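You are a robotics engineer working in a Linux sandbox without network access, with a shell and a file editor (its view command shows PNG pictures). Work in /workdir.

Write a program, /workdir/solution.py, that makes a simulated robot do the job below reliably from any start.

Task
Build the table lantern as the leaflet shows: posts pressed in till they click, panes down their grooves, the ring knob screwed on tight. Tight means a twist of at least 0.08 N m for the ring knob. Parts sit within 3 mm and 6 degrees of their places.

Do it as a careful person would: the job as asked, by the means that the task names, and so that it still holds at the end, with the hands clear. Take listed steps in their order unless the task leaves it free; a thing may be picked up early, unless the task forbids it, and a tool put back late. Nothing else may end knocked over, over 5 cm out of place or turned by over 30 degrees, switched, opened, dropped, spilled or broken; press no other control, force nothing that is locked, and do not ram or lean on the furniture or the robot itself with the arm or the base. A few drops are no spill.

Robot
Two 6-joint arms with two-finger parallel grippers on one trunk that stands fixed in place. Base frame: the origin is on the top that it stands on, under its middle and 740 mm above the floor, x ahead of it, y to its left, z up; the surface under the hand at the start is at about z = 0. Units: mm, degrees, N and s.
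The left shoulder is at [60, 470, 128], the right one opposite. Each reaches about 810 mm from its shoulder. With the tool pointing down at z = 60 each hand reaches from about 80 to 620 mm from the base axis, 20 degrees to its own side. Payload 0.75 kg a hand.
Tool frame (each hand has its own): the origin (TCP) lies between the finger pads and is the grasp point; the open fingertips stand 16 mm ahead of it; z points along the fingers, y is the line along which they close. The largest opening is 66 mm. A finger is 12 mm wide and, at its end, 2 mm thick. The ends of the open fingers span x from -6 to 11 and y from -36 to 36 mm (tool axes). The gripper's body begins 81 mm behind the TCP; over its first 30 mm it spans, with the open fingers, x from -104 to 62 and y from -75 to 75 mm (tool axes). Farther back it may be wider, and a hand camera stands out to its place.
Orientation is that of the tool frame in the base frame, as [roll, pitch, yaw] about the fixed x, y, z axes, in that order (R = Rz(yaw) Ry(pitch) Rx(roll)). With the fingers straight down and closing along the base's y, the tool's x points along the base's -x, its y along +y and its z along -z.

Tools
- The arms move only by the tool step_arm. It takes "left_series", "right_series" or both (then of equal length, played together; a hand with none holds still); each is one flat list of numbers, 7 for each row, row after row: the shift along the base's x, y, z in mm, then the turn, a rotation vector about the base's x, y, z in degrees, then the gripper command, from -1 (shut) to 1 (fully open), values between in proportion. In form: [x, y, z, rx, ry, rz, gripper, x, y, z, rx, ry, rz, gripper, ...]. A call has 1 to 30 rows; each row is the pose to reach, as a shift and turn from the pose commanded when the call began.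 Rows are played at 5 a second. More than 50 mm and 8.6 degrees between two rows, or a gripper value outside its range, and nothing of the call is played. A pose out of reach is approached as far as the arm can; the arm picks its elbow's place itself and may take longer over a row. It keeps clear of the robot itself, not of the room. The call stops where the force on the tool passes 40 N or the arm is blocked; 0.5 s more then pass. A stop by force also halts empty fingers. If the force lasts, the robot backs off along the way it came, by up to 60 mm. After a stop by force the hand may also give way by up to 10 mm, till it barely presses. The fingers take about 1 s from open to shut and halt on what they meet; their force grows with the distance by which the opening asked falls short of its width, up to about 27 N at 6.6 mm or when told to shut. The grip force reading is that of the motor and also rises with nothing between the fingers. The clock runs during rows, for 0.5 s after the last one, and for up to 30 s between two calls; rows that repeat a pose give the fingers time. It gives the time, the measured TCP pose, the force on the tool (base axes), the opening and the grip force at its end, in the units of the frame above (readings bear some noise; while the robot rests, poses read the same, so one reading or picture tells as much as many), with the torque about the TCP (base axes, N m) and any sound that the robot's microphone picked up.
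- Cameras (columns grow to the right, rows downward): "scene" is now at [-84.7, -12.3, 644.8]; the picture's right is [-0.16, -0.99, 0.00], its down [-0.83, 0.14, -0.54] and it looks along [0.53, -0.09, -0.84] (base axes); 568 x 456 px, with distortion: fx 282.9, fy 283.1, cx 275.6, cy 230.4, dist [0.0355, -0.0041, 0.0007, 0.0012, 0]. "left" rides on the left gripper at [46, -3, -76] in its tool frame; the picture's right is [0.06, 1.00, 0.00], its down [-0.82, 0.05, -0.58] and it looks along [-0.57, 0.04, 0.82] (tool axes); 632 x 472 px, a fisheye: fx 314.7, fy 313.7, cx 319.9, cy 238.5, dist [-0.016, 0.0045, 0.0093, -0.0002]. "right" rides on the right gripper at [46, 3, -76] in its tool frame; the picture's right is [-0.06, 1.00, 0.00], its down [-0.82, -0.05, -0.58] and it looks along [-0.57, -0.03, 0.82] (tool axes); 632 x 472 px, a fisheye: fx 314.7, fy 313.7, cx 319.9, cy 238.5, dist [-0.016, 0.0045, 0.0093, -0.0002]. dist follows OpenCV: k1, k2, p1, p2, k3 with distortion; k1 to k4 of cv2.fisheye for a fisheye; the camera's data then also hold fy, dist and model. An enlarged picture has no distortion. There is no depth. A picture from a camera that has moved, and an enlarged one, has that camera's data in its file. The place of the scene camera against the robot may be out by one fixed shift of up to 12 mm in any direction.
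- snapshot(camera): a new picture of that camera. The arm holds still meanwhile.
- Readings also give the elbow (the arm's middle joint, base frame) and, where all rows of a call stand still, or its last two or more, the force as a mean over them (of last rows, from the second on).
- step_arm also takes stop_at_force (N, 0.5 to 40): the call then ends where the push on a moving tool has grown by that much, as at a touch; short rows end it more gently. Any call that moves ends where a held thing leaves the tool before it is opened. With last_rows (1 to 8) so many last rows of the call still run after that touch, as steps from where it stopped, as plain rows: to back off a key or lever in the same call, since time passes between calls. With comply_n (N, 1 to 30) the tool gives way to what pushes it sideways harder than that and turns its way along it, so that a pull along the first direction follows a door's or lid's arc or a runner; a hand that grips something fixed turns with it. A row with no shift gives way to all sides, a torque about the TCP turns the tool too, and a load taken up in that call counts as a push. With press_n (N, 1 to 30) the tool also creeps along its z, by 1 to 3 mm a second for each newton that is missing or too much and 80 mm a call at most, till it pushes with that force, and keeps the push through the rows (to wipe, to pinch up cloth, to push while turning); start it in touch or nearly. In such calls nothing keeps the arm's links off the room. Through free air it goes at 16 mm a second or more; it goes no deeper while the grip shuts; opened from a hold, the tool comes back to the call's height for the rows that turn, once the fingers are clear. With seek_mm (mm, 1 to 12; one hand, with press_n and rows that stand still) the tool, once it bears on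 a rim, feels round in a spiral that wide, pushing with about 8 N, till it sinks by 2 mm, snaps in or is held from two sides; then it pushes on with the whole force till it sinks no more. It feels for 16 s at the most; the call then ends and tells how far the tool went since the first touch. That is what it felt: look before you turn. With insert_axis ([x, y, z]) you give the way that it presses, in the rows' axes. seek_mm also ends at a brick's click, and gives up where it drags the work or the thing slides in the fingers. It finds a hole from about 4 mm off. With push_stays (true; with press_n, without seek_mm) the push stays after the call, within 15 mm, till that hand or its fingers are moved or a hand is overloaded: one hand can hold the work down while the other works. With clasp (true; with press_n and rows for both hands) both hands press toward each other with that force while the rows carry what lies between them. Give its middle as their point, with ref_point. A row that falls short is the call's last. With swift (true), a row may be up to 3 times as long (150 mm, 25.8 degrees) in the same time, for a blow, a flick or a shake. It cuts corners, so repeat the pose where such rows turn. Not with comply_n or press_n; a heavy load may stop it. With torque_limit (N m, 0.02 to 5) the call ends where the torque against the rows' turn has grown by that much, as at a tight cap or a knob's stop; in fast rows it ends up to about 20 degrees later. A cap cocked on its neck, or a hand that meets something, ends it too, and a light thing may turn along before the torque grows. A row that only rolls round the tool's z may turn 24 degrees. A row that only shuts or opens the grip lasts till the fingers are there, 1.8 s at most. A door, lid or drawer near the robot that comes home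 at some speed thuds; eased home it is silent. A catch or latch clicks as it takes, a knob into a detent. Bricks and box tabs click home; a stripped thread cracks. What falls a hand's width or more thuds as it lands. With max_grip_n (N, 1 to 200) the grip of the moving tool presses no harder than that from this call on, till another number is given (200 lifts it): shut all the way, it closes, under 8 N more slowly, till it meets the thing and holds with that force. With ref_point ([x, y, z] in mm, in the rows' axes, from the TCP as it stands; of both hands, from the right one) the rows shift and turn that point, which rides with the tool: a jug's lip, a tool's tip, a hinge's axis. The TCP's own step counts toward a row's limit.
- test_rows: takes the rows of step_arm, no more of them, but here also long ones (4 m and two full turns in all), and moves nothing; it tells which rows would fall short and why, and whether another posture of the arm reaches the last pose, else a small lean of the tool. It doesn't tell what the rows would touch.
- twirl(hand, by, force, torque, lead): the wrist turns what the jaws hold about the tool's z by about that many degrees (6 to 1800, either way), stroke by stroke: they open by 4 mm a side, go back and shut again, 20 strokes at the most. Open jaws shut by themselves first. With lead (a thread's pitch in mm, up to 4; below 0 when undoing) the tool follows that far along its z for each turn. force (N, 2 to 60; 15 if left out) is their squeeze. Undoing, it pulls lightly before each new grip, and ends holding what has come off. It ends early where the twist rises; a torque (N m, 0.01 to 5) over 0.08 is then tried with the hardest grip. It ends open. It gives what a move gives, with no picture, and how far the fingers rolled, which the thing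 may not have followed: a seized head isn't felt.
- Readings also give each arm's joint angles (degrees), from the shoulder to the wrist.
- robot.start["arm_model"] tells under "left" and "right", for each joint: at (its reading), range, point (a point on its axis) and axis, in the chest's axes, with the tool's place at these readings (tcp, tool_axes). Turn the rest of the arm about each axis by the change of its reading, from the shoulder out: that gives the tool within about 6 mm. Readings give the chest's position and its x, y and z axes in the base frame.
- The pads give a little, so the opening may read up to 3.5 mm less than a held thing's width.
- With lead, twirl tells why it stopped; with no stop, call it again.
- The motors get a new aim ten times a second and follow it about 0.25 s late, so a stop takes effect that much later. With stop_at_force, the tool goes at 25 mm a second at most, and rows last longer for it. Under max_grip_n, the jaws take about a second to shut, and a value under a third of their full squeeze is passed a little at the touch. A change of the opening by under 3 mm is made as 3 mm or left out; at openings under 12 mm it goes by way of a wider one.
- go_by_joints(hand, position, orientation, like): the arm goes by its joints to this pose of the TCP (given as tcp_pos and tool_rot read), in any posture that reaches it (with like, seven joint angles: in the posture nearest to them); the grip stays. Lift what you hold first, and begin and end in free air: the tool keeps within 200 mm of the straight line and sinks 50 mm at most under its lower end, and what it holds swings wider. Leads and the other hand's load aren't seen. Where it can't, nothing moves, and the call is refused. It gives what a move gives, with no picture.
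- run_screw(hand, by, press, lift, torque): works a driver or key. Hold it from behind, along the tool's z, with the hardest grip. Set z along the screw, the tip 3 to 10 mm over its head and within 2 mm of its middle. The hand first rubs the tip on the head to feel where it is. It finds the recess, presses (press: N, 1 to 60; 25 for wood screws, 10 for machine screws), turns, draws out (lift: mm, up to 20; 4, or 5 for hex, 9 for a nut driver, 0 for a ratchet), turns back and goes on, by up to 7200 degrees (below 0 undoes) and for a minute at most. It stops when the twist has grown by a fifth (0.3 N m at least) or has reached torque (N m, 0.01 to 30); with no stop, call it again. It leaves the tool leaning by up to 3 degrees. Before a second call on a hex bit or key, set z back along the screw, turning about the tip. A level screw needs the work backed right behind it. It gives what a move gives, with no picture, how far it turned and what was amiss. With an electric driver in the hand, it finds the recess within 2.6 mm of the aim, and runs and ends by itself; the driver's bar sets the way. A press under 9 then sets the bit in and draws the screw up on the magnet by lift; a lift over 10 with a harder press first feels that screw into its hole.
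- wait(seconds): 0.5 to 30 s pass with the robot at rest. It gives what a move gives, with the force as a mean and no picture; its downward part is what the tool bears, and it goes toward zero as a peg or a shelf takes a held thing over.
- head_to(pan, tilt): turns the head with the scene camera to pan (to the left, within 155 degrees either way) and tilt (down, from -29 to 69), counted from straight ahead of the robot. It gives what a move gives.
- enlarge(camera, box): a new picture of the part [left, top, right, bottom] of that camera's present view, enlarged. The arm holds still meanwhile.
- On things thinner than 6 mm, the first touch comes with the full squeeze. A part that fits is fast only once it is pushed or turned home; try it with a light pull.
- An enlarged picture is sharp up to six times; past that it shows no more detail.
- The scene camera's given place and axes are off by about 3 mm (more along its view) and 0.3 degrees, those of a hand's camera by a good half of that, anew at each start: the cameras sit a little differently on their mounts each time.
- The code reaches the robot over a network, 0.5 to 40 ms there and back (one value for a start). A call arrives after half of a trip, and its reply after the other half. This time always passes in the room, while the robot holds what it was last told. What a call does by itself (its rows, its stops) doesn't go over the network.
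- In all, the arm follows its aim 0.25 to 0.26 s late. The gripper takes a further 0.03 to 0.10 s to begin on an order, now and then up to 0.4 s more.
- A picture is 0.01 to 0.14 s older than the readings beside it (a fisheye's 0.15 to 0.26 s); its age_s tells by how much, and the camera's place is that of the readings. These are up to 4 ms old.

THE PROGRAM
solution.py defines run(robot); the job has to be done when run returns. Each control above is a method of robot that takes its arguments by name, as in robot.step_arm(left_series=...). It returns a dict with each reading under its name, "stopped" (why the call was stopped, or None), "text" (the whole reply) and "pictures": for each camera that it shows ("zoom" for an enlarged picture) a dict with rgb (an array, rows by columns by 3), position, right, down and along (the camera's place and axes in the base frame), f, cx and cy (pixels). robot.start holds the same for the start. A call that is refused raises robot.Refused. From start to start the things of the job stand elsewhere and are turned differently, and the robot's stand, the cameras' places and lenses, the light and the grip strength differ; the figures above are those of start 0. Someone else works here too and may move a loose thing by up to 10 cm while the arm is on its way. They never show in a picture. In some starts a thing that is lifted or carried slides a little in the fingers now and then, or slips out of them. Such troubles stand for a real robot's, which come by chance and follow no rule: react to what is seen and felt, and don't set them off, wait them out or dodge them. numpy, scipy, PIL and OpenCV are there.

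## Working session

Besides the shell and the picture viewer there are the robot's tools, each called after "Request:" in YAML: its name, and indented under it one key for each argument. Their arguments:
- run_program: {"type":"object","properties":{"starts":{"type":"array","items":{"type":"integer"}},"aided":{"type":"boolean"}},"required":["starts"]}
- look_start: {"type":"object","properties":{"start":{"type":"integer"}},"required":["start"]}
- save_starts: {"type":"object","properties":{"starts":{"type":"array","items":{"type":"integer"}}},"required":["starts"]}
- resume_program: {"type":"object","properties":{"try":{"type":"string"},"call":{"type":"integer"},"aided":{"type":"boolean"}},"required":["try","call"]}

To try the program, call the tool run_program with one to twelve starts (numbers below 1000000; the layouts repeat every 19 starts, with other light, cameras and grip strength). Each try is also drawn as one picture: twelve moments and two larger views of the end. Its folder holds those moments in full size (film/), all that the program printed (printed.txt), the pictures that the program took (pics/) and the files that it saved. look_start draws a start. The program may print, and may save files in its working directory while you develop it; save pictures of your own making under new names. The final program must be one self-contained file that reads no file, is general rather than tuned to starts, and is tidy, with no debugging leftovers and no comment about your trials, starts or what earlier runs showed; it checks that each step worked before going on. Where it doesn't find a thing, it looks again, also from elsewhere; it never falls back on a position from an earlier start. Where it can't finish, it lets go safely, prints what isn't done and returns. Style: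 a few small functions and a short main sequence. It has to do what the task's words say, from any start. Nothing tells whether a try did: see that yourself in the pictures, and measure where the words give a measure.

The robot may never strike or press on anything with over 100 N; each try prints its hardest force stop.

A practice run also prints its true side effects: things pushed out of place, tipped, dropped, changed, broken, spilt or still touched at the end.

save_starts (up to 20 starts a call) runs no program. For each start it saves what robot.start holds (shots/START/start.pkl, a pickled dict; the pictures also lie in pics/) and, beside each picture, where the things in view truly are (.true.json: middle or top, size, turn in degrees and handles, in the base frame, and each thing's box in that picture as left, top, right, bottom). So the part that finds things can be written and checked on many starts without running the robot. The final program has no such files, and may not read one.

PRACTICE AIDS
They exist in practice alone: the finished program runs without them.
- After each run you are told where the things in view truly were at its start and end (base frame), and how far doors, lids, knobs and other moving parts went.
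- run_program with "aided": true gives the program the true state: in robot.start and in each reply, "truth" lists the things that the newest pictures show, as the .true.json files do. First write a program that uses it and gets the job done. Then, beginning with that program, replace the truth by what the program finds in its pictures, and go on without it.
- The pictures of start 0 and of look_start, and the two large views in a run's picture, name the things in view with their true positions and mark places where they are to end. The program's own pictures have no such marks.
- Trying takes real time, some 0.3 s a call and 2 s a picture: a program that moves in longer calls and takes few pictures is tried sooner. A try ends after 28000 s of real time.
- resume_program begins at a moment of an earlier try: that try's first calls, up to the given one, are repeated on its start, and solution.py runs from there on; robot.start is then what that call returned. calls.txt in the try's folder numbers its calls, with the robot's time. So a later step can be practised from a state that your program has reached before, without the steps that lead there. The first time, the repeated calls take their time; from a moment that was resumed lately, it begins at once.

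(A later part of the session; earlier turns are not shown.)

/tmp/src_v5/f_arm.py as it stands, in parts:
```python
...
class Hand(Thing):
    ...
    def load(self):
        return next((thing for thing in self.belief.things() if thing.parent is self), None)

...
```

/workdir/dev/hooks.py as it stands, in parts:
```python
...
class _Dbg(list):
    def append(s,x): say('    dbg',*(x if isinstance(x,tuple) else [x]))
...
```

Request:
run_program:
  starts: [43,44,45,46,47,48,49,50,51,52,53,54]

```text
start 43: the program ran to its end; ended at 1120 s after 699 calls; force stops 0; side effects: none; picture: runs/048_start43/film.png
truly, at the start (base frame, mm): cast lantern base middle [305.0, 98.0, 17.0], turned 95.0 degrees; snowflake pane middle [429.0, 368.0, 64.0], turned -6.0 degrees; snowflake pane middle [423.0, 318.0, 64.0], turned -6.0 degrees; snowflake pane middle [418.0, 268.0, 64.0], turned -6.0 degrees; snowflake pane middle [413.0, 219.0, 64.0], turned -6.0 degrees; beeswax candle middle [180.0, -242.0, 35.0], turned -21.0 degrees; top frame middle [356.0, -97.0, 6.0], turned -144.0 degrees; lantern roof middle [473.0, -305.0, 38.0], turned -178.0 degrees; corner post middle [260.0, 374.0, 76.0], turned -108.0 degrees; corner post middle [244.0, 327.0, 76.0], turned -108.0 degrees; corner post middle [229.0, 279.0, 76.0], turned -108.0 degrees; corner post middle [213.0, 232.0, 76.0], turned -108.0 degrees; ring knob middle [231.0, -374.0, 8.0], turned -116.0 degrees; pane board middle [421.0, 291.0, 13.0], turned -96.0 degrees; post board middle [237.0, 303.0, 11.0], turned -108.0 degrees; lantern leaflet middle [617.0, 126.0, 133.0], turned -93.0 degrees
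truly, at the end (base frame, mm): cast lantern base middle [305.0, 98.0, 17.0], turned 95.0 degrees; snowflake pane middle [255.0, 93.0, 81.0], turned -85.0 degrees; snowflake pane middle [309.0, 47.0, 81.0], turned 5.0 degrees; snowflake pane middle [355.0, 102.0, 81.0], turned -85.0 degrees; snowflake pane middle [301.0, 148.0, 81.0], turned 5.0 degrees; beeswax candle middle [304.0, 97.0, 59.0], turned -145.0 degrees; top frame middle [305.0, 98.0, 145.0], turned -176.0 degrees; lantern roof middle [305.0, 98.0, 181.0], turned -87.0 degrees; corner post middle [251.0, 143.0, 79.0], turned -175.0 degrees; corner post middle [351.0, 152.0, 79.0], turned -85.0 degrees; corner post middle [259.0, 44.0, 79.0], turned -85.0 degrees; corner post middle [359.0, 52.0, 79.0], turned -85.0 degrees; ring knob middle [305.0, 98.0, 232.0], turned 103.0 degrees
Trouble: the right arm was stopped in row 9 (right hand): the held thing left the tool; the commanded pose is now the measured one
Trouble: the pane sticks

start 44: the program ran to its end; ended at 1108 s after 646 calls; force stops 0; side effects: none; picture: runs/048_start44/film.png
truly, at the start (base frame, mm): cast lantern base middle [302.0, 104.0, 17.0], turned 15.0 degrees; snowflake pane middle [415.0, 380.0, 64.0], turned -2.0 degrees; snowflake pane middle [413.0, 330.0, 64.0], turned -2.0 degrees; snowflake pane middle [412.0, 280.0, 64.0], turned -2.0 degrees; snowflake pane middle [410.0, 230.0, 64.0], turned -2.0 degrees; beeswax candle middle [432.0, 13.0, 35.0], turned -107.0 degrees; top frame middle [144.0, -266.0, 6.0], turned 143.0 degrees; lantern roof middle [427.0, -212.0, 38.0], turned -90.0 degrees; corner post middle [278.0, 397.0, 76.0], turned -122.0 degrees; corner post middle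 [252.0, 354.0, 76.0], turned -122.0 degrees; corner post middle [225.0, 312.0, 76.0], turned -122.0 degrees; corner post middle [198.0, 270.0, 76.0], turned -122.0 degrees; ring knob middle [344.0, -80.0, 8.0], turned 131.0 degrees; pane board middle [413.0, 303.0, 13.0], turned -92.0 degrees; post board middle [238.0, 333.0, 11.0], turned -122.0 degrees; lantern leaflet middle [612.0, 64.0, 133.0], turned -90.0 degrees
truly, at the end (base frame, mm): cast lantern base middle [278.0, 73.0, 17.0], turned -5.0 degrees; snowflake pane middle [282.0, 123.0, 81.0], turned -5.0 degrees; snowflake pane middle [228.0, 77.0, 81.0], turned -94.0 degrees; snowflake pane middle [273.0, 23.0, 81.0], turned -5.0 degrees; snowflake pane middle [328.0, 69.0, 81.0], turned -95.0 degrees; beeswax candle middle [278.0, 73.0, 59.0], turned -112.0 degrees; top frame middle [277.0, 73.0, 145.0], turned -5.0 degrees; lantern roof middle [278.0, 73.0, 181.0], turned -6.0 degrees; corner post middle [224.0, 27.0, 79.0], turned 175.0 degrees; corner post middle [232.0, 127.0, 79.0], turned -95.0 degrees; corner post middle [331.0, 119.0, 79.0], turned -94.0 degrees; corner post middle [323.0, 19.0, 79.0], turned -95.0 degrees; ring knob middle [278.0, 73.0, 232.0], turned 98.0 degrees
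Trouble: the right arm was stopped in row 8 (right hand): the held thing left the tool; the commanded pose is now the measured one

start 45: the program ran to its end; ended at 1040 s after 624 calls; force stops 0; side effects: none; picture: runs/048_start45/film.png
truly, at the start (base frame, mm): cast lantern base middle [291.0, 15.0, 17.0], turned -20.0 degrees; snowflake pane middle [394.0, 297.0, 64.0], turned 1.0 degrees; snowflake pane middle [394.0, 247.0, 64.0], turned 1.0 degrees; snowflake pane middle [395.0, 197.0, 64.0], turned 1.0 degrees; snowflake pane middle [395.0, 147.0, 64.0], turned 1.0 degrees; beeswax candle middle [194.0, -277.0, 35.0], turned 60.0 degrees; top frame middle [238.0, -168.0, 6.0], turned -93.0 degrees; lantern roof middle [451.0, -326.0, 38.0], turned -107.0 degrees; corner post middle [138.0, 249.0, 76.0], turned -100.0 degrees; corner post middle [129.0, 200.0, 76.0], turned -100.0 degrees; corner post middle [121.0, 150.0, 76.0], turned -100.0 degrees; corner post middle [112.0, 101.0, 76.0], turned -100.0 degrees; ring knob middle [8.0, -264.0, 8.0], turned -42.0 degrees; pane board middle [395.0, 220.0, 13.0], turned -89.0 degrees; post board middle [125.0, 175.0, 11.0], turned -100.0 degrees; lantern leaflet middle [572.0, 24.0, 133.0], turned -91.0 degrees
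truly, at the end (base frame, mm): cast lantern base middle [249.0, 67.0, 17.0], turned -2.0 degrees; snowflake pane middle [251.0, 117.0, 81.0], turned -2.0 degrees; snowflake pane middle [200.0, 68.0, 81.0], turned -92.0 degrees; snowflake pane middle [248.0, 17.0, 81.0], turned -2.0 degrees; snowflake pane middle [299.0, 66.0, 81.0], turned -92.0 degrees; beeswax candle middle [249.0, 66.0, 59.0], turned -57.0 degrees; top frame middle [249.0, 67.0, 145.0], turned 178.0 degrees; lantern roof middle [249.0, 67.0, 181.0], turned -3.0 degrees; corner post middle [298.0, 15.0, 79.0], turned -92.0 degrees; corner post middle [198.0, 18.0, 79.0], turned -92.0 degrees; corner post middle [301.0, 115.0, 79.0], turned -92.0 degrees; corner post middle [201.0, 118.0, 79.0], turned -92.0 degrees; ring knob middle [249.0, 67.0, 232.0], turned 94.0 degrees

start 46: the program ran to its end; ended at 1049 s after 622 calls; force stops 0; side effects: none; picture: runs/048_start46/film.png
truly, at the start (base frame, mm): cast lantern base middle [210.0, -43.0, 17.0], turned -71.0 degrees; snowflake pane middle [356.0, 328.0, 64.0], turned 7.0 degrees; snowflake pane middle [362.0, 279.0, 64.0], turned 7.0 degrees; snowflake pane middle [368.0, 229.0, 64.0], turned 7.0 degrees; snowflake pane middle [374.0, 179.0, 64.0], turned 7.0 degrees; beeswax candle middle [319.0, -227.0, 35.0], turned -103.0 degrees; top frame middle [122.0, -264.0, 6.0], turned 151.0 degrees; lantern roof middle [397.0, -88.0, 38.0], turned 93.0 degrees; corner post middle [149.0, 230.0, 76.0], turned -125.0 degrees; corner post middle [120.0, 189.0, 76.0], turned -125.0 degrees; corner post middle [91.0, 149.0, 76.0], turned -125.0 degrees; corner post middle [63.0, 108.0, 76.0], turned -125.0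 degrees; ring knob middle [251.0, -175.0, 8.0], turned -28.0 degrees; pane board middle [365.0, 252.0, 13.0], turned -83.0 degrees; post board middle [106.0, 169.0, 11.0], turned -125.0 degrees; lantern leaflet middle [576.0, 9.0, 133.0], turned -90.0 degrees
truly, at the end (base frame, mm): cast lantern base middle [254.0, 60.0, 17.0], turned -106.0 degrees; snowflake pane middle [267.0, 107.0, 81.0], turned -16.0 degrees; snowflake pane middle [206.0, 73.0, 81.0], turned -106.0 degrees; snowflake pane middle [241.0, 11.0, 81.0], turned -16.0 degrees; snowflake pane middle [303.0, 46.0, 81.0], turned -105.0 degrees; beeswax candle middle [254.0, 59.0, 59.0], turned -30.0 degrees; top frame middle [254.0, 60.0, 145.0], turned 74.0 degrees; lantern roof middle [254.0, 60.0, 181.0], turned 73.0 degrees; corner post middle [289.0, -2.0, 79.0], turned -105.0 degrees; corner post middle [193.0, 25.0, 79.0], turned -106.0 degrees; corner post middle [316.0, 94.0, 79.0], turned -105.0 degrees; corner post middle [219.0, 121.0, 79.0], turned -106.0 degrees; ring knob middle [254.0, 60.0, 232.0], turned 93.0 degrees

start 47: the program ran to its end; ended at 1160 s after 702 calls; force stops 0; side effects: none; picture: runs/048_start47/film.png
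truly, at the start (base frame, mm): cast lantern base middle [357.0, -45.0, 17.0], turned 167.0 degrees; snowflake pane middle [414.0, 229.0, 64.0], turned 1.0 degrees; snowflake pane middle [415.0, 179.0, 64.0], turned 1.0 degrees; snowflake pane middle [416.0, 129.0, 64.0], turned 1.0 degrees; snowflake pane middle [417.0, 79.0, 64.0], turned 1.0 degrees; beeswax candle middle [207.0, -402.0, 35.0], turned 114.0 degrees; top frame middle [293.0, -206.0, 6.0], turned -95.0 degrees; lantern roof middle [446.0, -255.0, 38.0], turned -94.0 degrees; corner post middle [157.0, 243.0, 76.0], turned -71.0 degrees; corner post middle [173.0, 196.0, 76.0], turned -71.0 degrees; corner post middle [189.0, 149.0, 76.0], turned -71.0 degrees; corner post middle [205.0, 101.0, 76.0], turned -71.0 degrees; ring knob middle [139.0, -209.0, 8.0], turned -95.0 degrees; pane board middle [415.0, 152.0, 13.0], turned -89.0 degrees; post board middle [181.0, 172.0, 11.0], turned -71.0 degrees; lantern leaflet middle [629.0, -113.0, 133.0], turned -90.0 degrees
truly, at the end (base frame, mm): cast lantern base middle [281.0, -44.0, 17.0], turned 169.0 degrees; snowflake pane middle [291.0, 5.0, 81.0], turned -11.0 degrees; snowflake pane middle [232.0, -33.0, 81.0], turned -101.0 degrees; snowflake pane middle [272.0, -93.0, 81.0], turned -11.0 degrees; snowflake pane middle [330.0, -53.0, 81.0], turned -102.0 degrees; beeswax candle middle [281.0, -44.0, 59.0], turned 43.0 degrees; top frame middle [281.0, -44.0, 145.0], turned -102.0 degrees; lantern roof middle [281.0, -44.0, 181.0], turned -13.0 degrees; corner post middle [222.0, -83.0, 79.0], turned -102.0 degrees; corner post middle [340.0, -5.0, 79.0], turned -101.0 degrees; corner post middle [242.0, 15.0, 79.0], turned -101.0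 degrees; corner post middle [320.0, -103.0, 79.0], turned -101.0 degrees; ring knob middle [281.0, -44.0, 232.0], turned -140.0 degrees

start 48: the program ran to its end; ended at 1115 s after 648 calls; force stops 0; side effects: none; picture: runs/048_start48/film.png
truly, at the start (base frame, mm): cast lantern base middle [215.0, -37.0, 17.0], turned 12.0 degrees; snowflake pane middle [308.0, 251.0, 64.0], turned -9.0 degrees; snowflake pane middle [299.0, 201.0, 64.0], turned -9.0 degrees; snowflake pane middle [291.0, 152.0, 64.0], turned -9.0 degrees; snowflake pane middle [283.0, 103.0, 64.0], turned -9.0 degrees; beeswax candle middle [222.0, -386.0, 35.0], turned -31.0 degrees; top frame middle [155.0, -259.0, 6.0], turned 15.0 degrees; lantern roof middle [338.0, -228.0, 38.0], turned -96.0 degrees; corner post middle [109.0, 236.0, 76.0], turned -77.0 degrees; corner post middle [120.0, 187.0, 76.0], turned -77.0 degrees; corner post middle [132.0, 138.0, 76.0], turned -77.0 degrees; corner post middle [144.0, 90.0, 76.0], turned -77.0 degrees; ring knob middle [348.0, -470.0, 8.0], turned -30.0 degrees; pane board middle [295.0, 175.0, 13.0], turned -99.0 degrees; lantern leaflet middle [521.0, -30.0, 133.0], turned -90.0 degrees; post board middle [126.0, 163.0, 11.0], turned -77.0 degrees
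truly, at the end (base frame, mm): cast lantern base middle [238.0, -22.0, 17.0], turned -10.0 degrees; snowflake pane middle [247.0, 27.0, 81.0], turned -10.0 degrees; snowflake pane middle [189.0, -13.0, 81.0], turned -100.0 degrees; snowflake pane middle [230.0, -71.0, 81.0], turned 169.0 degrees; snowflake pane middle [288.0, -32.0, 81.0], turned -100.0 degrees; beeswax candle middle [238.0, -22.0, 59.0], turned -43.0 degrees; top frame middle [238.0, -22.0, 145.0], turned -11.0 degrees; lantern roof middle [238.0, -22.0, 181.0], turned -102.0 degrees; corner post middle [278.0, -80.0, 79.0], turned -10.0 degrees; corner post middle [180.0, -62.0, 79.0], turned -10.0 degrees; corner post middle [296.0, 18.0, 79.0], turned -11.0 degrees; corner post middle [198.0, 36.0, 79.0], turned -100.0 degrees; ring knob middle [238.0, -22.0, 232.0], turned -133.0 degrees

start 49: the program ran to its end; ended at 1029 s after 624 calls; force stops 0; side effects: none; picture: runs/048_start49/film.png
truly, at the start (base frame, mm): cast lantern base middle [329.0, 97.0, 17.0], turned -155.0 degrees; snowflake pane middle [373.0, 423.0, 64.0], turned -7.0 degrees; snowflake pane middle [368.0, 374.0, 64.0], turned -7.0 degrees; snowflake pane middle [362.0, 324.0, 64.0], turned -7.0 degrees; snowflake pane middle [356.0, 274.0, 64.0], turned -7.0 degrees; beeswax candle middle [238.0, -221.0, 35.0], turned -131.0 degrees; top frame middle [207.0, -82.0, 6.0], turned -5.0 degrees; lantern roof middle [380.0, -185.0, 38.0], turned -67.0 degrees; corner post middle [59.0, 253.0, 76.0], turned -60.0 degrees; corner post middle [84.0, 209.0, 76.0], turned -60.0 degrees; corner post middle [110.0, 166.0, 76.0], turned -60.0 degrees; corner post middle [135.0, 123.0, 76.0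], turned -60.0 degrees; ring knob middle [359.0, -372.0, 8.0], turned 157.0 degrees; pane board middle [364.0, 347.0, 13.0], turned -97.0 degrees; post board middle [97.0, 188.0, 11.0], turned -60.0 degrees; lantern leaflet middle [578.0, 75.0, 133.0], turned -88.0 degrees
truly, at the end (base frame, mm): cast lantern base middle [286.0, 79.0, 17.0], turned 172.0 degrees; snowflake pane middle [292.0, 128.0, 81.0], turned -7.0 degrees; snowflake pane middle [236.0, 86.0, 81.0], turned -98.0 degrees; snowflake pane middle [279.0, 29.0, 81.0], turned -7.0 degrees; snowflake pane middle [335.0, 72.0, 81.0], turned -98.0 degrees; beeswax candle middle [286.0, 79.0, 59.0], turned -168.0 degrees; top frame middle [285.0, 79.0, 145.0], turned 82.0 degrees; lantern roof middle [285.0, 79.0, 181.0], turned -9.0 degrees; corner post middle [243.0, 135.0, 79.0], turned -8.0 degrees; corner post middle [342.0, 122.0, 79.0], turned -8.0 degrees; corner post middle [229.0, 36.0, 79.0], turned -7.0 degrees; corner post middle [329.0, 22.0, 79.0], turned -8.0 degrees; ring knob middle [285.0, 79.0, 232.0], turned 80.0 degrees

start 50: the program ran to its end; ended at 1166 s after 675 calls; force stops 0; side effects: none; picture: runs/048_start50/film.png
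truly, at the start (base frame, mm): cast lantern base middle [369.0, -23.0, 17.0], turned -77.0 degrees; snowflake pane middle [380.0, 294.0, 64.0], turned 3.0 degrees; snowflake pane middle [383.0, 244.0, 64.0], turned 3.0 degrees; snowflake pane middle [385.0, 194.0, 64.0], turned 3.0 degrees; snowflake pane middle [388.0, 144.0, 64.0], turned 3.0 degrees; beeswax candle middle [461.0, -337.0, 35.0], turned 68.0 degrees; top frame middle [312.0, -208.0, 6.0], turned -94.0 degrees; lantern roof middle [450.0, -230.0, 38.0], turned -90.0 degrees; corner post middle [234.0, 295.0, 76.0], turned -92.0 degrees; corner post middle [233.0, 245.0, 76.0], turned -92.0 degrees; corner post middle [231.0, 195.0, 76.0], turned -92.0 degrees; corner post middle [229.0, 145.0, 76.0], turned -92.0 degrees; ring knob middle [182.0, -196.0, 8.0], turned -59.0 degrees; pane board middle [384.0, 217.0, 13.0], turned -87.0 degrees; post board middle [232.0, 220.0, 11.0], turned -92.0 degrees; lantern leaflet middle [624.0, -11.0, 133.0], turned -90.0 degrees
truly, at the end (base frame, mm): cast lantern base middle [267.0, 36.0, 17.0], turned -80.0 degrees; snowflake pane middle [258.0, 85.0, 81.0], turned 10.0 degrees; snowflake pane middle [218.0, 27.0, 81.0], turned -80.0 degrees; snowflake pane middle [276.0, -13.0, 81.0], turned -170.0 degrees; snowflake pane middle [316.0, 44.0, 81.0], turned -80.0 degrees; beeswax candle middle [267.0, 36.0, 59.0], turned 138.0 degrees; top frame middle [267.0, 36.0, 145.0], turned -80.0 degrees; lantern roof middle [267.0, 36.0, 181.0], turned 9.0 degrees; corner post middle [307.0, 94.0, 79.0], turned -170.0 degrees; corner post middle [227.0, -22.0, 79.0], turned 10.0 degrees; corner post middle [325.0, -5.0, 79.0], turned -80.0 degrees; corner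 post middle [209.0, 76.0, 79.0], turned -80.0 degrees; ring knob middle [267.0, 36.0, 232.0], turned 94.0 degrees

start 51: the program ran to its end; ended at 1015 s after 605 calls; force stops 0; side effects: none; picture: runs/048_start51/film.png
truly, at the start (base frame, mm): cast lantern base middle [316.0, 10.0, 17.0], turned -103.0 degrees; snowflake pane middle [405.0, 330.0, 64.0], turned -6.0 degrees; snowflake pane middle [400.0, 280.0, 64.0], turned -6.0 degrees; snowflake pane middle [395.0, 231.0, 64.0], turned -6.0 degrees; snowflake pane middle [390.0, 181.0, 64.0], turned -6.0 degrees; beeswax candle middle [309.0, -414.0, 35.0], turned 48.0 degrees; top frame middle [104.0, -191.0, 6.0], turned -29.0 degrees; lantern roof middle [332.0, -150.0, 38.0], turned 179.0 degrees; corner post middle [155.0, 233.0, 76.0], turned -100.0 degrees; corner post middle [146.0, 184.0, 76.0], turned -100.0 degrees; corner post middle [138.0, 134.0, 76.0], turned -100.0 degrees; corner post middle [129.0, 85.0, 76.0], turned -100.0 degrees; ring knob middle [446.0, -304.0, 8.0], turned 160.0 degrees; pane board middle [397.0, 254.0, 13.0], turned -96.0 degrees; post board middle [142.0, 159.0, 11.0], turned -100.0 degrees; lantern leaflet middle [631.0, -47.0, 133.0], turned -89.0 degrees
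truly, at the end (base frame, mm): cast lantern base middle [270.0, 55.0, 17.0], turned -104.0 degrees; snowflake pane middle [282.0, 103.0, 81.0], turned -14.0 degrees; snowflake pane middle [222.0, 66.0, 81.0], turned -104.0 degrees; snowflake pane middle [258.0, 6.0, 81.0], turned -14.0 degrees; snowflake pane middle [318.0, 42.0, 81.0], turned -104.0 degrees; beeswax candle middle [270.0, 54.0, 59.0], turned 32.0 degrees; top frame middle [270.0, 54.0, 145.0], turned -104.0 degrees; lantern roof middle [270.0, 54.0, 181.0], turned 165.0 degrees; corner post middle [306.0, -6.0, 79.0], turned -104.0 degrees; corner post middle [209.0, 18.0, 79.0], turned -104.0 degrees; corner post middle [330.0, 91.0, 79.0], turned -104.0 degrees; corner post middle [233.0, 115.0, 79.0], turned -104.0 degrees; ring knob middle [270.0, 54.0, 232.0], turned 95.0 degrees

start 52: the program ran to its end; ended at 1173 s after 673 calls; force stops 0; side effects: none; picture: runs/048_start52/film.png
truly, at the start (base frame, mm): cast lantern base middle [375.0, 17.0, 17.0], turned 2.0 degrees; snowflake pane middle [425.0, 336.0, 64.0], turned -3.0 degrees; snowflake pane middle [422.0, 286.0, 64.0], turned -3.0 degrees; snowflake pane middle [419.0, 236.0, 64.0], turned -3.0 degrees; snowflake pane middle [417.0, 186.0, 64.0], turned -3.0 degrees; beeswax candle middle [245.0, -219.0, 35.0], turned 177.0 degrees; top frame middle [376.0, -181.0, 6.0], turned -9.0 degrees; lantern roof middle [369.0, -397.0, 38.0], turned 21.0 degrees; corner post middle [201.0, 178.0, 76.0], turned -113.0 degrees; corner post middle [181.0, 132.0, 76.0], turned -113.0 degrees; corner post middle [162.0, 86.0, 76.0], turned -113.0 degrees; corner post middle [142.0, 40.0, 76.0], turned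 -113.0 degrees; ring knob middle [61.0, -145.0, 8.0], turned 47.0 degrees; pane board middle [421.0, 260.0, 13.0], turned -93.0 degrees; post board middle [172.0, 109.0, 11.0], turned -113.0 degrees; lantern leaflet middle [627.0, -77.0, 133.0], turned -90.0 degrees
truly, at the end (base frame, mm): cast lantern base middle [266.0, -30.0, 17.0], turned -20.0 degrees; snowflake pane middle [283.0, 16.0, 81.0], turned -20.0 degrees; snowflake pane middle [218.0, -13.0, 81.0], turned -110.0 degrees; snowflake pane middle [249.0, -77.0, 81.0], turned -20.0 degrees; snowflake pane middle [312.0, -47.0, 81.0], turned -110.0 degrees; beeswax candle middle [266.0, -30.0, 59.0], turned -172.0 degrees; top frame middle [266.0, -30.0, 145.0], turned -20.0 degrees; lantern roof middle [266.0, -30.0, 181.0], turned 69.0 degrees; corner post middle [296.0, -94.0, 79.0], turned -110.0 degrees; corner post middle [202.0, -61.0, 79.0], turned -109.0 degrees; corner post middle [330.0, 0.0, 79.0], turned -20.0 degrees; corner post middle [235.0, 33.0, 79.0], turned -109.0 degrees; ring knob middle [266.0, -30.0, 232.0], turned -136.0 degrees

start 53: the program ran to its end; ended at 1165 s after 691 calls; force stops 0; side effects: none; picture: runs/048_start53/film.png
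truly, at the start (base frame, mm): cast lantern base middle [361.0, 50.0, 17.0], turned -21.0 degrees; snowflake pane middle [432.0, 396.0, 64.0], turned 1.0 degrees; snowflake pane middle [433.0, 346.0, 64.0], turned 1.0 degrees; snowflake pane middle [434.0, 296.0, 64.0], turned 1.0 degrees; snowflake pane middle [435.0, 246.0, 64.0], turned 1.0 degrees; beeswax candle middle [433.0, -353.0, 35.0], turned 135.0 degrees; top frame middle [181.0, -172.0, 6.0], turned 96.0 degrees; lantern roof middle [365.0, -207.0, 38.0], turned -71.0 degrees; corner post middle [187.0, 351.0, 76.0], turned -102.0 degrees; corner post middle [176.0, 302.0, 76.0], turned -102.0 degrees; corner post middle [166.0, 253.0, 76.0], turned -102.0 degrees; corner post middle [155.0, 204.0, 76.0], turned -102.0 degrees; ring knob middle [314.0, -348.0, 8.0], turned 39.0 degrees; pane board middle [434.0, 320.0, 13.0], turned -89.0 degrees; post board middle [171.0, 278.0, 11.0], turned -102.0 degrees; lantern leaflet middle [621.0, 70.0, 133.0], turned -90.0 degrees
truly, at the end (base frame, mm): cast lantern base middle [302.0, 66.0, 17.0], turned -26.0 degrees; snowflake pane middle [258.0, 87.0, 81.0], turned -116.0 degrees; snowflake pane middle [281.0, 21.0, 81.0], turned -26.0 degrees; snowflake pane middle [348.0, 44.0, 81.0], turned -116.0 degrees; snowflake pane middle [325.0, 112.0, 81.0], turned -26.0 degrees; beeswax candle middle [302.0, 67.0, 59.0], turned -93.0 degrees; top frame middle [302.0, 66.0, 145.0], turned -26.0 degrees; lantern roof middle [302.0, 66.0, 181.0], turned -27.0 degrees; corner post middle [235.0, 43.0, 79.0], turned -116.0 degrees; corner post middle [369.0, 89.0, 79.0], turned -26.0 degrees; corner post middle [325.0, -1.0, 79.0], turned -26.0 degrees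; corner post middle [279.0, 133.0, 79.0], turned -116.0 degrees; ring knob middle [302.0, 66.0, 232.0], turned 93.0 degrees
Trouble: the left arm was stopped in row 21 (left hand): the held thing left the tool; the commanded pose is now the measured one
Trouble: the candle is not where it was expected
Trouble: the right arm was stopped in row 7 (right hand): the held thing left the tool; the commanded pose is now the measured one

start 54: the program ran to its end; ended at 1147 s after 669 calls; force stops 0; side effects: none; picture: runs/048_start54/film.png
truly, at the start (base frame, mm): cast lantern base middle [208.0, 49.0, 17.0], turned -147.0 degrees; snowflake pane middle [334.0, 372.0, 64.0], turned 16.0 degrees; snowflake pane middle [348.0, 324.0, 64.0], turned 16.0 degrees; snowflake pane middle [362.0, 276.0, 64.0], turned 16.0 degrees; snowflake pane middle [376.0, 228.0, 64.0], turned 16.0 degrees; beeswax candle middle [249.0, -409.0, 35.0], turned -108.0 degrees; top frame middle [103.0, -197.0, 6.0], turned 48.0 degrees; lantern roof middle [313.0, -218.0, 38.0], turned 148.0 degrees; corner post middle [190.0, 362.0, 76.0], turned -100.0 degrees; corner post middle [182.0, 312.0, 76.0], turned -100.0 degrees; corner post middle [173.0, 263.0, 76.0], turned -100.0 degrees; corner post middle [165.0, 214.0, 76.0], turned -100.0 degrees; ring knob middle [177.0, -382.0, 8.0], turned -132.0 degrees; pane board middle [356.0, 299.0, 13.0], turned -74.0 degrees; post board middle [178.0, 288.0, 11.0], turned -100.0 degrees; lantern leaflet middle [556.0, 74.0, 133.0], turned -91.0 degrees
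truly, at the end (base frame, mm): cast lantern base middle [257.0, 61.0, 17.0], turned 164.0 degrees; snowflake pane middle [270.0, 109.0, 81.0], turned -16.0 degrees; snowflake pane middle [208.0, 75.0, 81.0], turned -106.0 degrees; snowflake pane middle [243.0, 14.0, 81.0], turned -16.0 degrees; snowflake pane middle [305.0, 48.0, 81.0], turned -106.0 degrees; beeswax candle middle [256.0, 61.0, 59.0], turned 177.0 degrees; top frame middle [257.0, 61.0, 145.0], turned -16.0 degrees; lantern roof middle [257.0, 61.0, 181.0], turned 163.0 degrees; corner post middle [222.0, 123.0, 79.0], turned -106.0 degrees; corner post middle [318.0, 96.0, 79.0], turned -15.0 degrees; corner post middle [291.0, 0.0, 79.0], turned -106.0 degrees; corner post middle [195.0, 27.0, 79.0], turned -106.0 degrees; ring knob middle [257.0, 61.0, 232.0], turned 95.0 degrees
```

View /workdir/runs/048_start53/film.png

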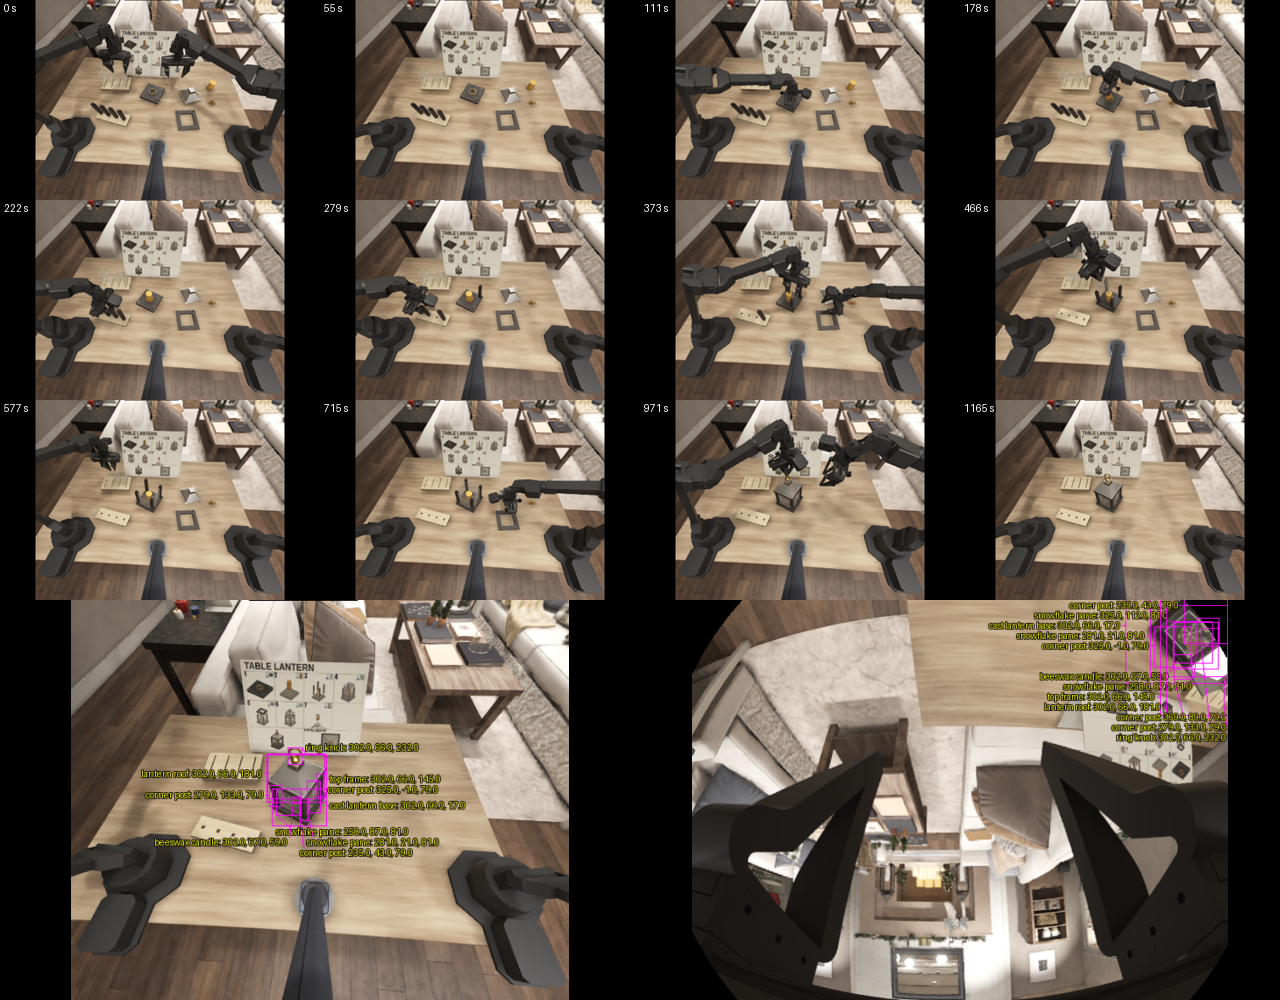

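```bash
cd /workdir && cp solution.py /workdir/dev/final_048.py && rm -rf /tmp/src_v6 && cp -r src /tmp/src_v6; ls pics pano | head -40; ls runs/048_start53; cat runs/048_start53/printed.txt
```

```text
pano:
0.png
1.png
10.png
11.png
12.png
13.png
14.png
15.png
16.png
17.png
18.png
2.png
3.png
4.png
5.png
6.png
7.png
8.png
9.png

pics:
calls.txt
film
film.png
pics
printed.txt
solution.py
Trouble: the left arm was stopped in row 21 (left hand): the held thing left the tool; the commanded pose is now the measured one
Trouble: the candle is not where it was expected
Trouble: the right arm was stopped in row 7 (right hand): the held thing left the tool; the commanded pose is now the measured one
```

```bash
cd /workdir && ls runs/048_start53/pics | head -30; ls runs/048_start53/film; ls dev | head -100; ls /tmp/*.png /tmp/*.jpg 2>/dev/null | grep -i leaf
```

```text
000_left.json
000_left.png
000_right.json
000_right.png
000_scene.json
000_scene.png
005_zoom.json
005_zoom.png
010_zoom.json
010_zoom.png
011_zoom.json
011_zoom.png
012_zoom.json
012_zoom.png
013_zoom.json
013_zoom.png
014_zoom.json
014_zoom.png
015_zoom.json
015_zoom.png
016_zoom.json
016_zoom.png
017_zoom.json
017_zoom.png
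018_zoom.json
018_zoom.png
019_zoom.json
019_zoom.png
020_zoom.json
020_zoom.png
00_0s.png
01_55s.png
02_111s.png
03_178s.png
04_222s.png
05_279s.png
06_373s.png
07_466s.png
08_577s.png
09_715s.png
10_971s.png
11_1165s.png
__pycache__
an2.py
an2b.py
an3.py
basic.py
dims.py
dims2.py
dims3.py
dims4.py
drops.py
final_048.py
hooks.py
kin.py
lay.py
pano.py
plot.py
replay.py
selfcol.py
selfcol2.py
selfcol3.py
side.py
site.py
srch.py
stat.py
stiff.py
torture.py
x1.py
x10.py
x11.py
x12.py
x13.py
x14.py
x2.py
x3.py
x4.py
x5.py
x6.py
x7.py
x8.py
x9.py
```

```bash
cd /workdir && python3 - <<'E'
import cv2,glob,json,numpy as np
ims=[]
for f in sorted(glob.glob('runs/048_start53/pics/*_zoom.png'))[1:16]:
    im=cv2.imread(f); j=json.load(open(f[:-3]+'json'))
    print(f[-12:],im.shape,round(j['f']) if 'f' in j else j.keys())
    ims.append(cv2.resize(im,(256,200)))
cv2.imwrite('/tmp/m.jpg',np.vstack([np.hstack(ims[i:i+5]) for i in (0,5,10)]))
E
ls -t /tmp/*.png /tmp/*.jpg | tail -30
```

```text
010_zoom.png (632, 632, 3) 237
011_zoom.png (453, 568, 3) 947
012_zoom.png (453, 568, 3) 948
013_zoom.png (453, 568, 3) 947
014_zoom.png (453, 568, 3) 917
015_zoom.png (453, 568, 3) 916
016_zoom.png (453, 568, 3) 917
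017_zoom.png (453, 568, 3) 923
018_zoom.png (453, 568, 3) 923
019_zoom.png (453, 568, 3) 923
020_zoom.png (453, 568, 3) 950
021_zoom.png (453, 568, 3) 952
022_zoom.png (453, 568, 3) 949
025_zoom.png (632, 632, 3) 640
027_zoom.png (632, 632, 3) 885
/tmp/m.jpg
/tmp/m.png
/tmp/m3.png
/tmp/m2.png
/tmp/m1.png
/tmp/m0.png
```

View /tmp/m.jpg

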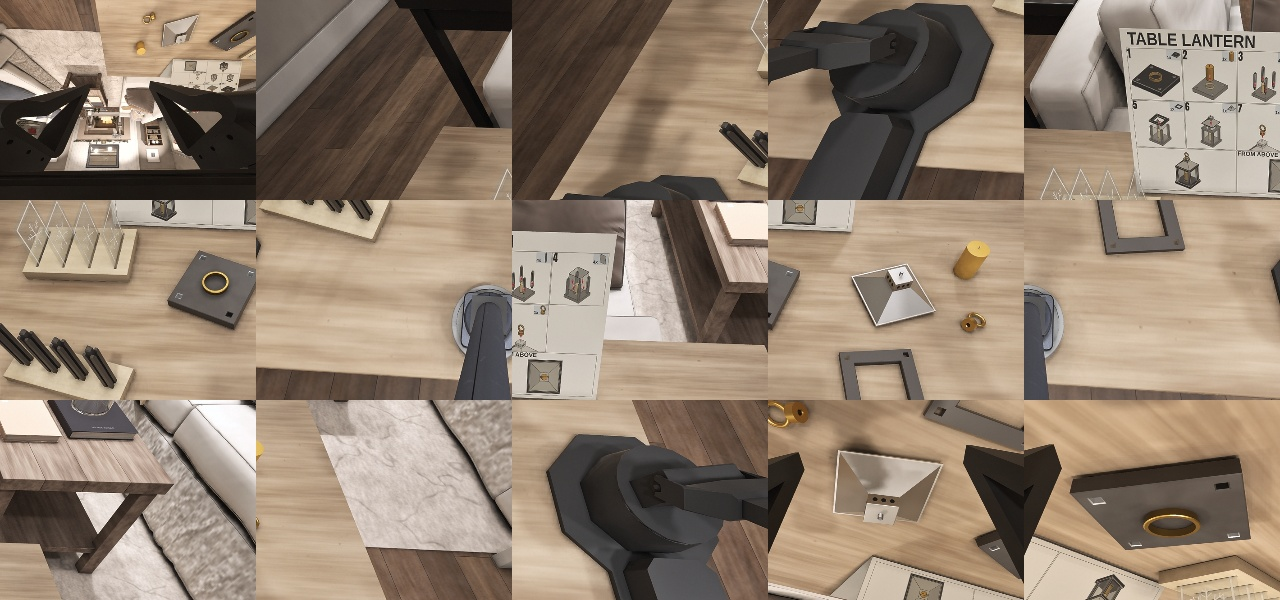

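```bash
cd /workdir && python3 - <<'E'
import cv2,numpy as np
a=cv2.imread('runs/048_start53/pics/014_zoom.png')[50:,210:];b=cv2.imread('runs/048_start53/pics/017_zoom.png')[50:,:240]
cv2.imwrite('/tmp/m.png',cv2.resize(np.hstack([a,b]),None,fx=2.2,fy=2.2,interpolation=cv2.INTER_CUBIC))
E
```

```text
(no output)
```

View /tmp/m.png

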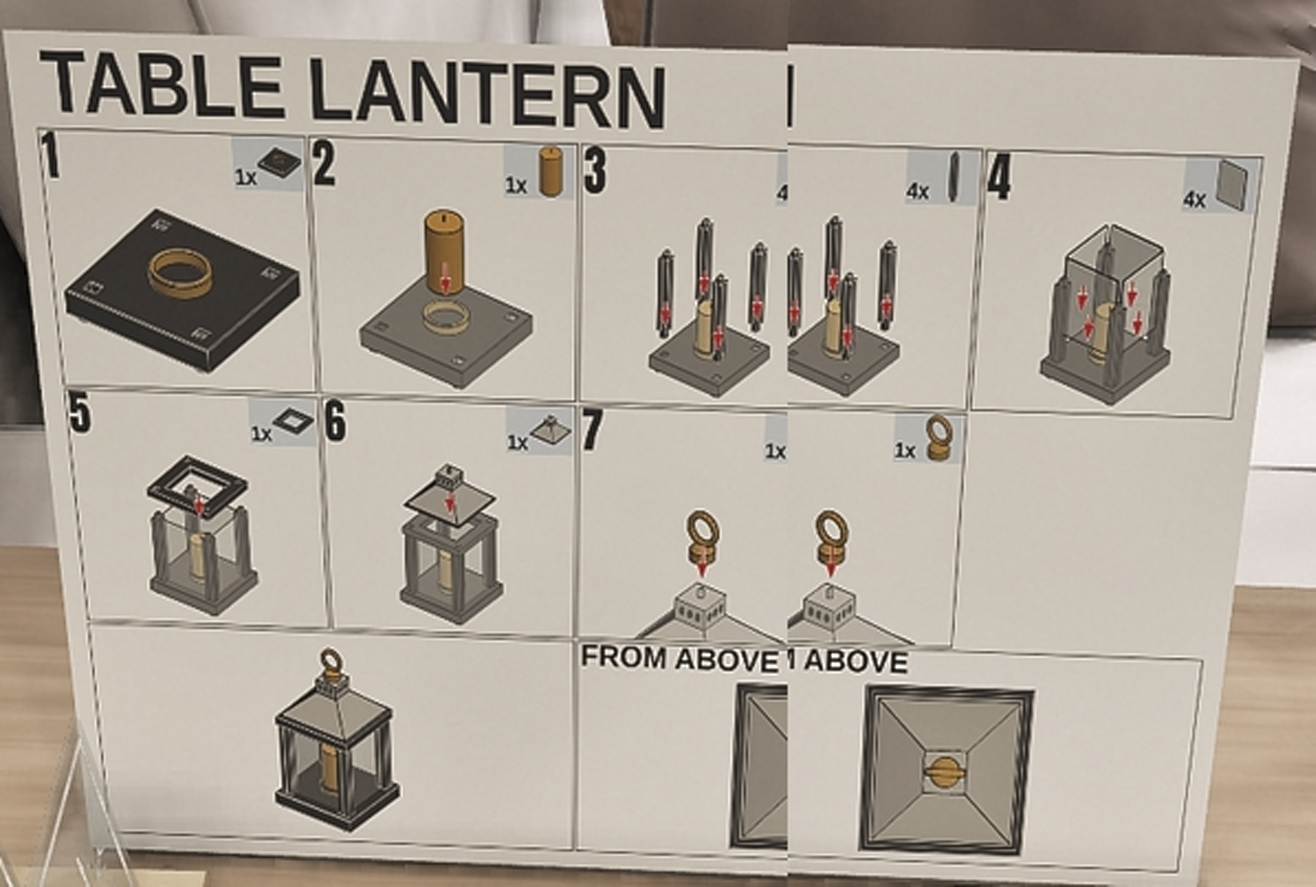

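```bash
cd /workdir && grep -l "screw" runs/*/log.txt | tail -12; for r in $(grep -l "screw" runs/*/log.txt | tail -8); do echo $r; grep "screw" $r | tail -6 | cut -c1-150; done
```

```text
runs/043_start29/log.txt
runs/043_start30/log.txt
runs/046_start31/log.txt
runs/046_start32/log.txt
runs/046_start33/log.txt
runs/046_start34/log.txt
runs/046_start35/log.txt
runs/046_start36/log.txt
runs/046_start37/log.txt
runs/046_start39/log.txt
runs/046_start40/log.txt
runs/046_start41/log.txt
runs/046_start33/log.txt
    dbg screw 2100 4.9 [-0.06, -0.02, 0.04] [-0.1, -0.3, 1.1] [ 1.3 -0.7  0.7 -0.4 -0.7]
    dbg screw 2120 4.9 [0.01, 0.02, 0.02] [1.2, 1.5, 0.3] [ 1.4 -0.9  0.7 -0.4 -0.8]
    dbg screw 2140 4.9 [0.0, -0.09, 0.04] [0.2, 0.1, 0.4] [ 1.4 -1.   0.6 -0.3 -0.8]
    dbg screw 2160 4.9 [0.08, -0.03, 0.05] [0.2, -0.8, 0.3] [ 1.  -1.2  0.6 -0.2 -0.7]
    dbg screw 2180 4.9 [-0.01, 0.01, 0.11] [2.2, 2.4, 1.4] [ 0.   0.3  0.1 -0.  -0.2]
    dbg screw 2200 5.3 [0.11, 0.04, 0.46] [1.8, -0.8, 0.0] [-0.6 -0.4  0.2  0.  -0.2]
runs/046_start34/log.txt
    dbg screw 2120 5.3 [-0.07, -0.05, 0.02] [-1.2, 2.3, -0.5] [ 1.2  2.1 -0.2  0.1 -0.8]
    dbg screw 2140 5.3 [0.07, 0.05, 0.02] [0.7, -0.5, 0.1] [ 1.4  1.8  0.   0.2 -0.7]
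    dbg screw 2160 5.3 [0.08, 0.06, 0.05] [1.3, -1.9, 3.5] [ 1.2  1.  -0.4  0.1 -0.6]
    dbg screw 2180 5.0 [-0.02, -0.02, 0.06] [-1.6, 2.6, 0.4] [-0.7  0.2 -0.3 -0.1 -0. ]
    dbg screw 2200 5.3 [0.06, 0.02, 0.17] [-2.3, 2.2, 2.1] [-1.1  0.5 -0.2 -0.2  0.2]
    dbg screw 2220 7.2 [-0.03, 0.09, 0.54] [-2.6, 2.5, 0.8] [-1.2  2.4  0.2 -0.3  0.7]
runs/046_start35/log.txt
    dbg screw 2280 5.1 [-0.06, -0.03, 0.0] [-0.4, -0.2, 0.3] [ 2.8  1.  -0.4 -0.  -0. ]
    dbg screw 2300 5.1 [-0.03, -0.05, 0.02] [-0.6, 1.7, -0.5] [ 3.5  0.5 -0.  -0.1 -0.1]
    dbg screw 2320 5.1 [-0.05, -0.04, 0.05] [-0.2, -0.3, -0.6] [ 3.   0.1 -0.1 -0.1 -0.1]
    dbg screw 2340 5.1 [-0.06, -0.05, 0.06] [0.0, -0.7, 0.2] [-0.1  0.9 -0.1  0.  -0.4]
    dbg screw 2360 5.1 [0.02, 0.03, 0.2] [-1.1, -0.6, 4.3] [ 0.   1.4 -0.3 -0.   0.3]
    dbg screw 2380 7.5 [-0.02, 0.12, 0.55] [-1.2, -2.2, 2.5] [-0.4  2.6 -0.2  0.2  0.2]
runs/046_start36/log.txt
    dbg screw 2100 5.0 [-0.07, 0.03, 0.03] [0.1, 0.5, 1.1] [ 1.   0.8 -0.6 -0.6  0.4]
    dbg screw 2120 5.0 [-0.08, 0.01, 0.01] [0.7, -1.2, -0.1] [ 1.1  0.6 -0.7  0.7 -0.4]
    dbg screw 2140 5.0 [-0.05, -0.03, 0.02] [1.3, -0.2, -0.8] [ 1.1  0.4 -0.7  0.6 -0.4]
    dbg screw 2160 5.0 [0.01, 0.04, 0.02] [-0.7, 0.8, -0.1] [ 1.1  0.2 -0.7  0.6 -0.4]
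    dbg screw 2180 5.1 [0.01, 0.03, 0.09] [0.2, 0.2, 0.4] [-0.3 -0.  -0.2 -0.1  0. ]
    dbg screw 2200 5.2 [0.11, -0.04, 0.35] [-0.5, -0.6, 3.8] [-0.2  0.3 -0.3 -0.1  0. ]
runs/046_start37/log.txt
    dbg screw 2100 4.9 [-0.04, 0.03, 0.08] [-1.8, 3.1, 2.1] [-0.4  0.4 -0.1 -1.   0.8]
    dbg screw 2120 4.9 [-0.03, 0.05, 0.07] [-2.5, 5.5, -0.2] [ 0.1  0.1 -0.2 -1.1  0.6]
    dbg screw 2140 4.9 [0.11, 0.04, 0.07] [-2.6, 4.9, 2.3] [-0.1 -0.  -0.1 -0.8  0.5]
    dbg screw 2160 5.0 [-0.06, -0.05, 0.03] [-0.9, 2.0, 0.3] [ 0.   0.5 -0.1  0.3 -0.2]
    dbg screw 2180 5.0 [-0.04, -0.05, 0.15] [-1.1, 1.2, 0.5] [ 0.4  0.9 -0.1  0.4  0. ]
    dbg screw 2200 6.1 [0.04, -0.05, 0.48] [-2.6, 2.0, 0.6] [ 0.9  1.9  0.  -0.5 -0.5]
runs/046_start39/log.txt
    dbg screw 2120 5.0 [0.03, 0.06, 0.05] [0.4, -0.6, 1.3] [-1.2  1.  -0.3  0.2 -0.8]
    dbg screw 2140 5.0 [0.02, -0.01, 0.1] [0.6, 1.1, 1.1] [-1.2  1.3 -0.4  0.3 -0.8]
    dbg screw 2160 5.0 [0.05, 0.04, 0.02] [1.1, 0.5, 2.2] [-1.2  1.6 -0.4  0.3 -0.7]
    dbg screw 2180 5.0 [0.01, 0.04, 0.02] [-0.2, 1.1, -0.1] [-1.   2.  -0.4  0.3 -0.6]
    dbg screw 2200 4.9 [-0.08, 0.0, 0.16] [-1.9, 2.0, 0.8] [-0.9  0.4 -0.6  0.3 -0.5]
    dbg screw 2220 5.6 [-0.08, -0.05, 0.43] [-3.4, 2.4, 0.6] [-1.6  0.4 -0.4  0.4 -0.5]
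runs/046_start40/log.txt
    dbg screw 2160 5.0 [0.0, -0.06, 0.05] [1.5, -1.7, 0.6] [-0.7  1.1  0.3 -0.   0.4]
    dbg screw 2180 5.0 [-0.14, -0.08, 0.04] [0.8, -2.8, -0.1] [-0.4  1.2  0.4  0.   0.4]
    dbg screw 2200 5.0 [0.0, 0.03, 0.02] [-1.1, 0.8, -0.5] [-1.1 -0.1 -0.   0.1  0.3]
    dbg screw 2220 5.0 [-0.02, 0.05, 0.05] [-0.3, -0.7, -0.6] [-1.1 -0.1 -0.2  0.1  0.4]
    dbg screw 2240 5.0 [0.09, -0.03, 0.13] [0.5, 0.1, 3.2] [-1.3  0.  -0.2  0.1  0.4]
    dbg screw 2260 6.0 [0.0, 0.05, 0.47] [-0.6, 1.1, 4.6] [-1.7  0.8  0.   0.1  0.7]
runs/046_start41/log.txt
    dbg screw 2160 5.1 [0.05, -0.03, 0.03] [-0.2, 0.9, 0.8] [ 0.2  0.3  0.1 -0.4  0.2]
    dbg screw 2180 5.1 [-0.03, -0.07, 0.05] [-0.5, 2.8, 0.2] [ 0.   0.2  0.1 -0.3  0.2]
    dbg screw 2200 5.1 [-0.11, -0.09, 0.05] [-0.2, 1.5, 0.2] [-0.   0.1  0.  -0.3  0.2]
    dbg screw 2220 5.1 [0.07, 0.05, 0.08] [0.4, -0.9, 1.5] [-0.3 -0.2 -0.3 -0.  -0.3]
    dbg screw 2240 5.1 [0.03, 0.08, 0.17] [1.9, -2.5, 3.9] [-0.6 -0.3 -0.3 -0.  -0.3]
    dbg screw 2260 8.1 [-0.08, -0.1, 0.66] [-1.6, -0.3, 0.3] [-0.8  0.2 -0.3 -0.  -0.2]
```

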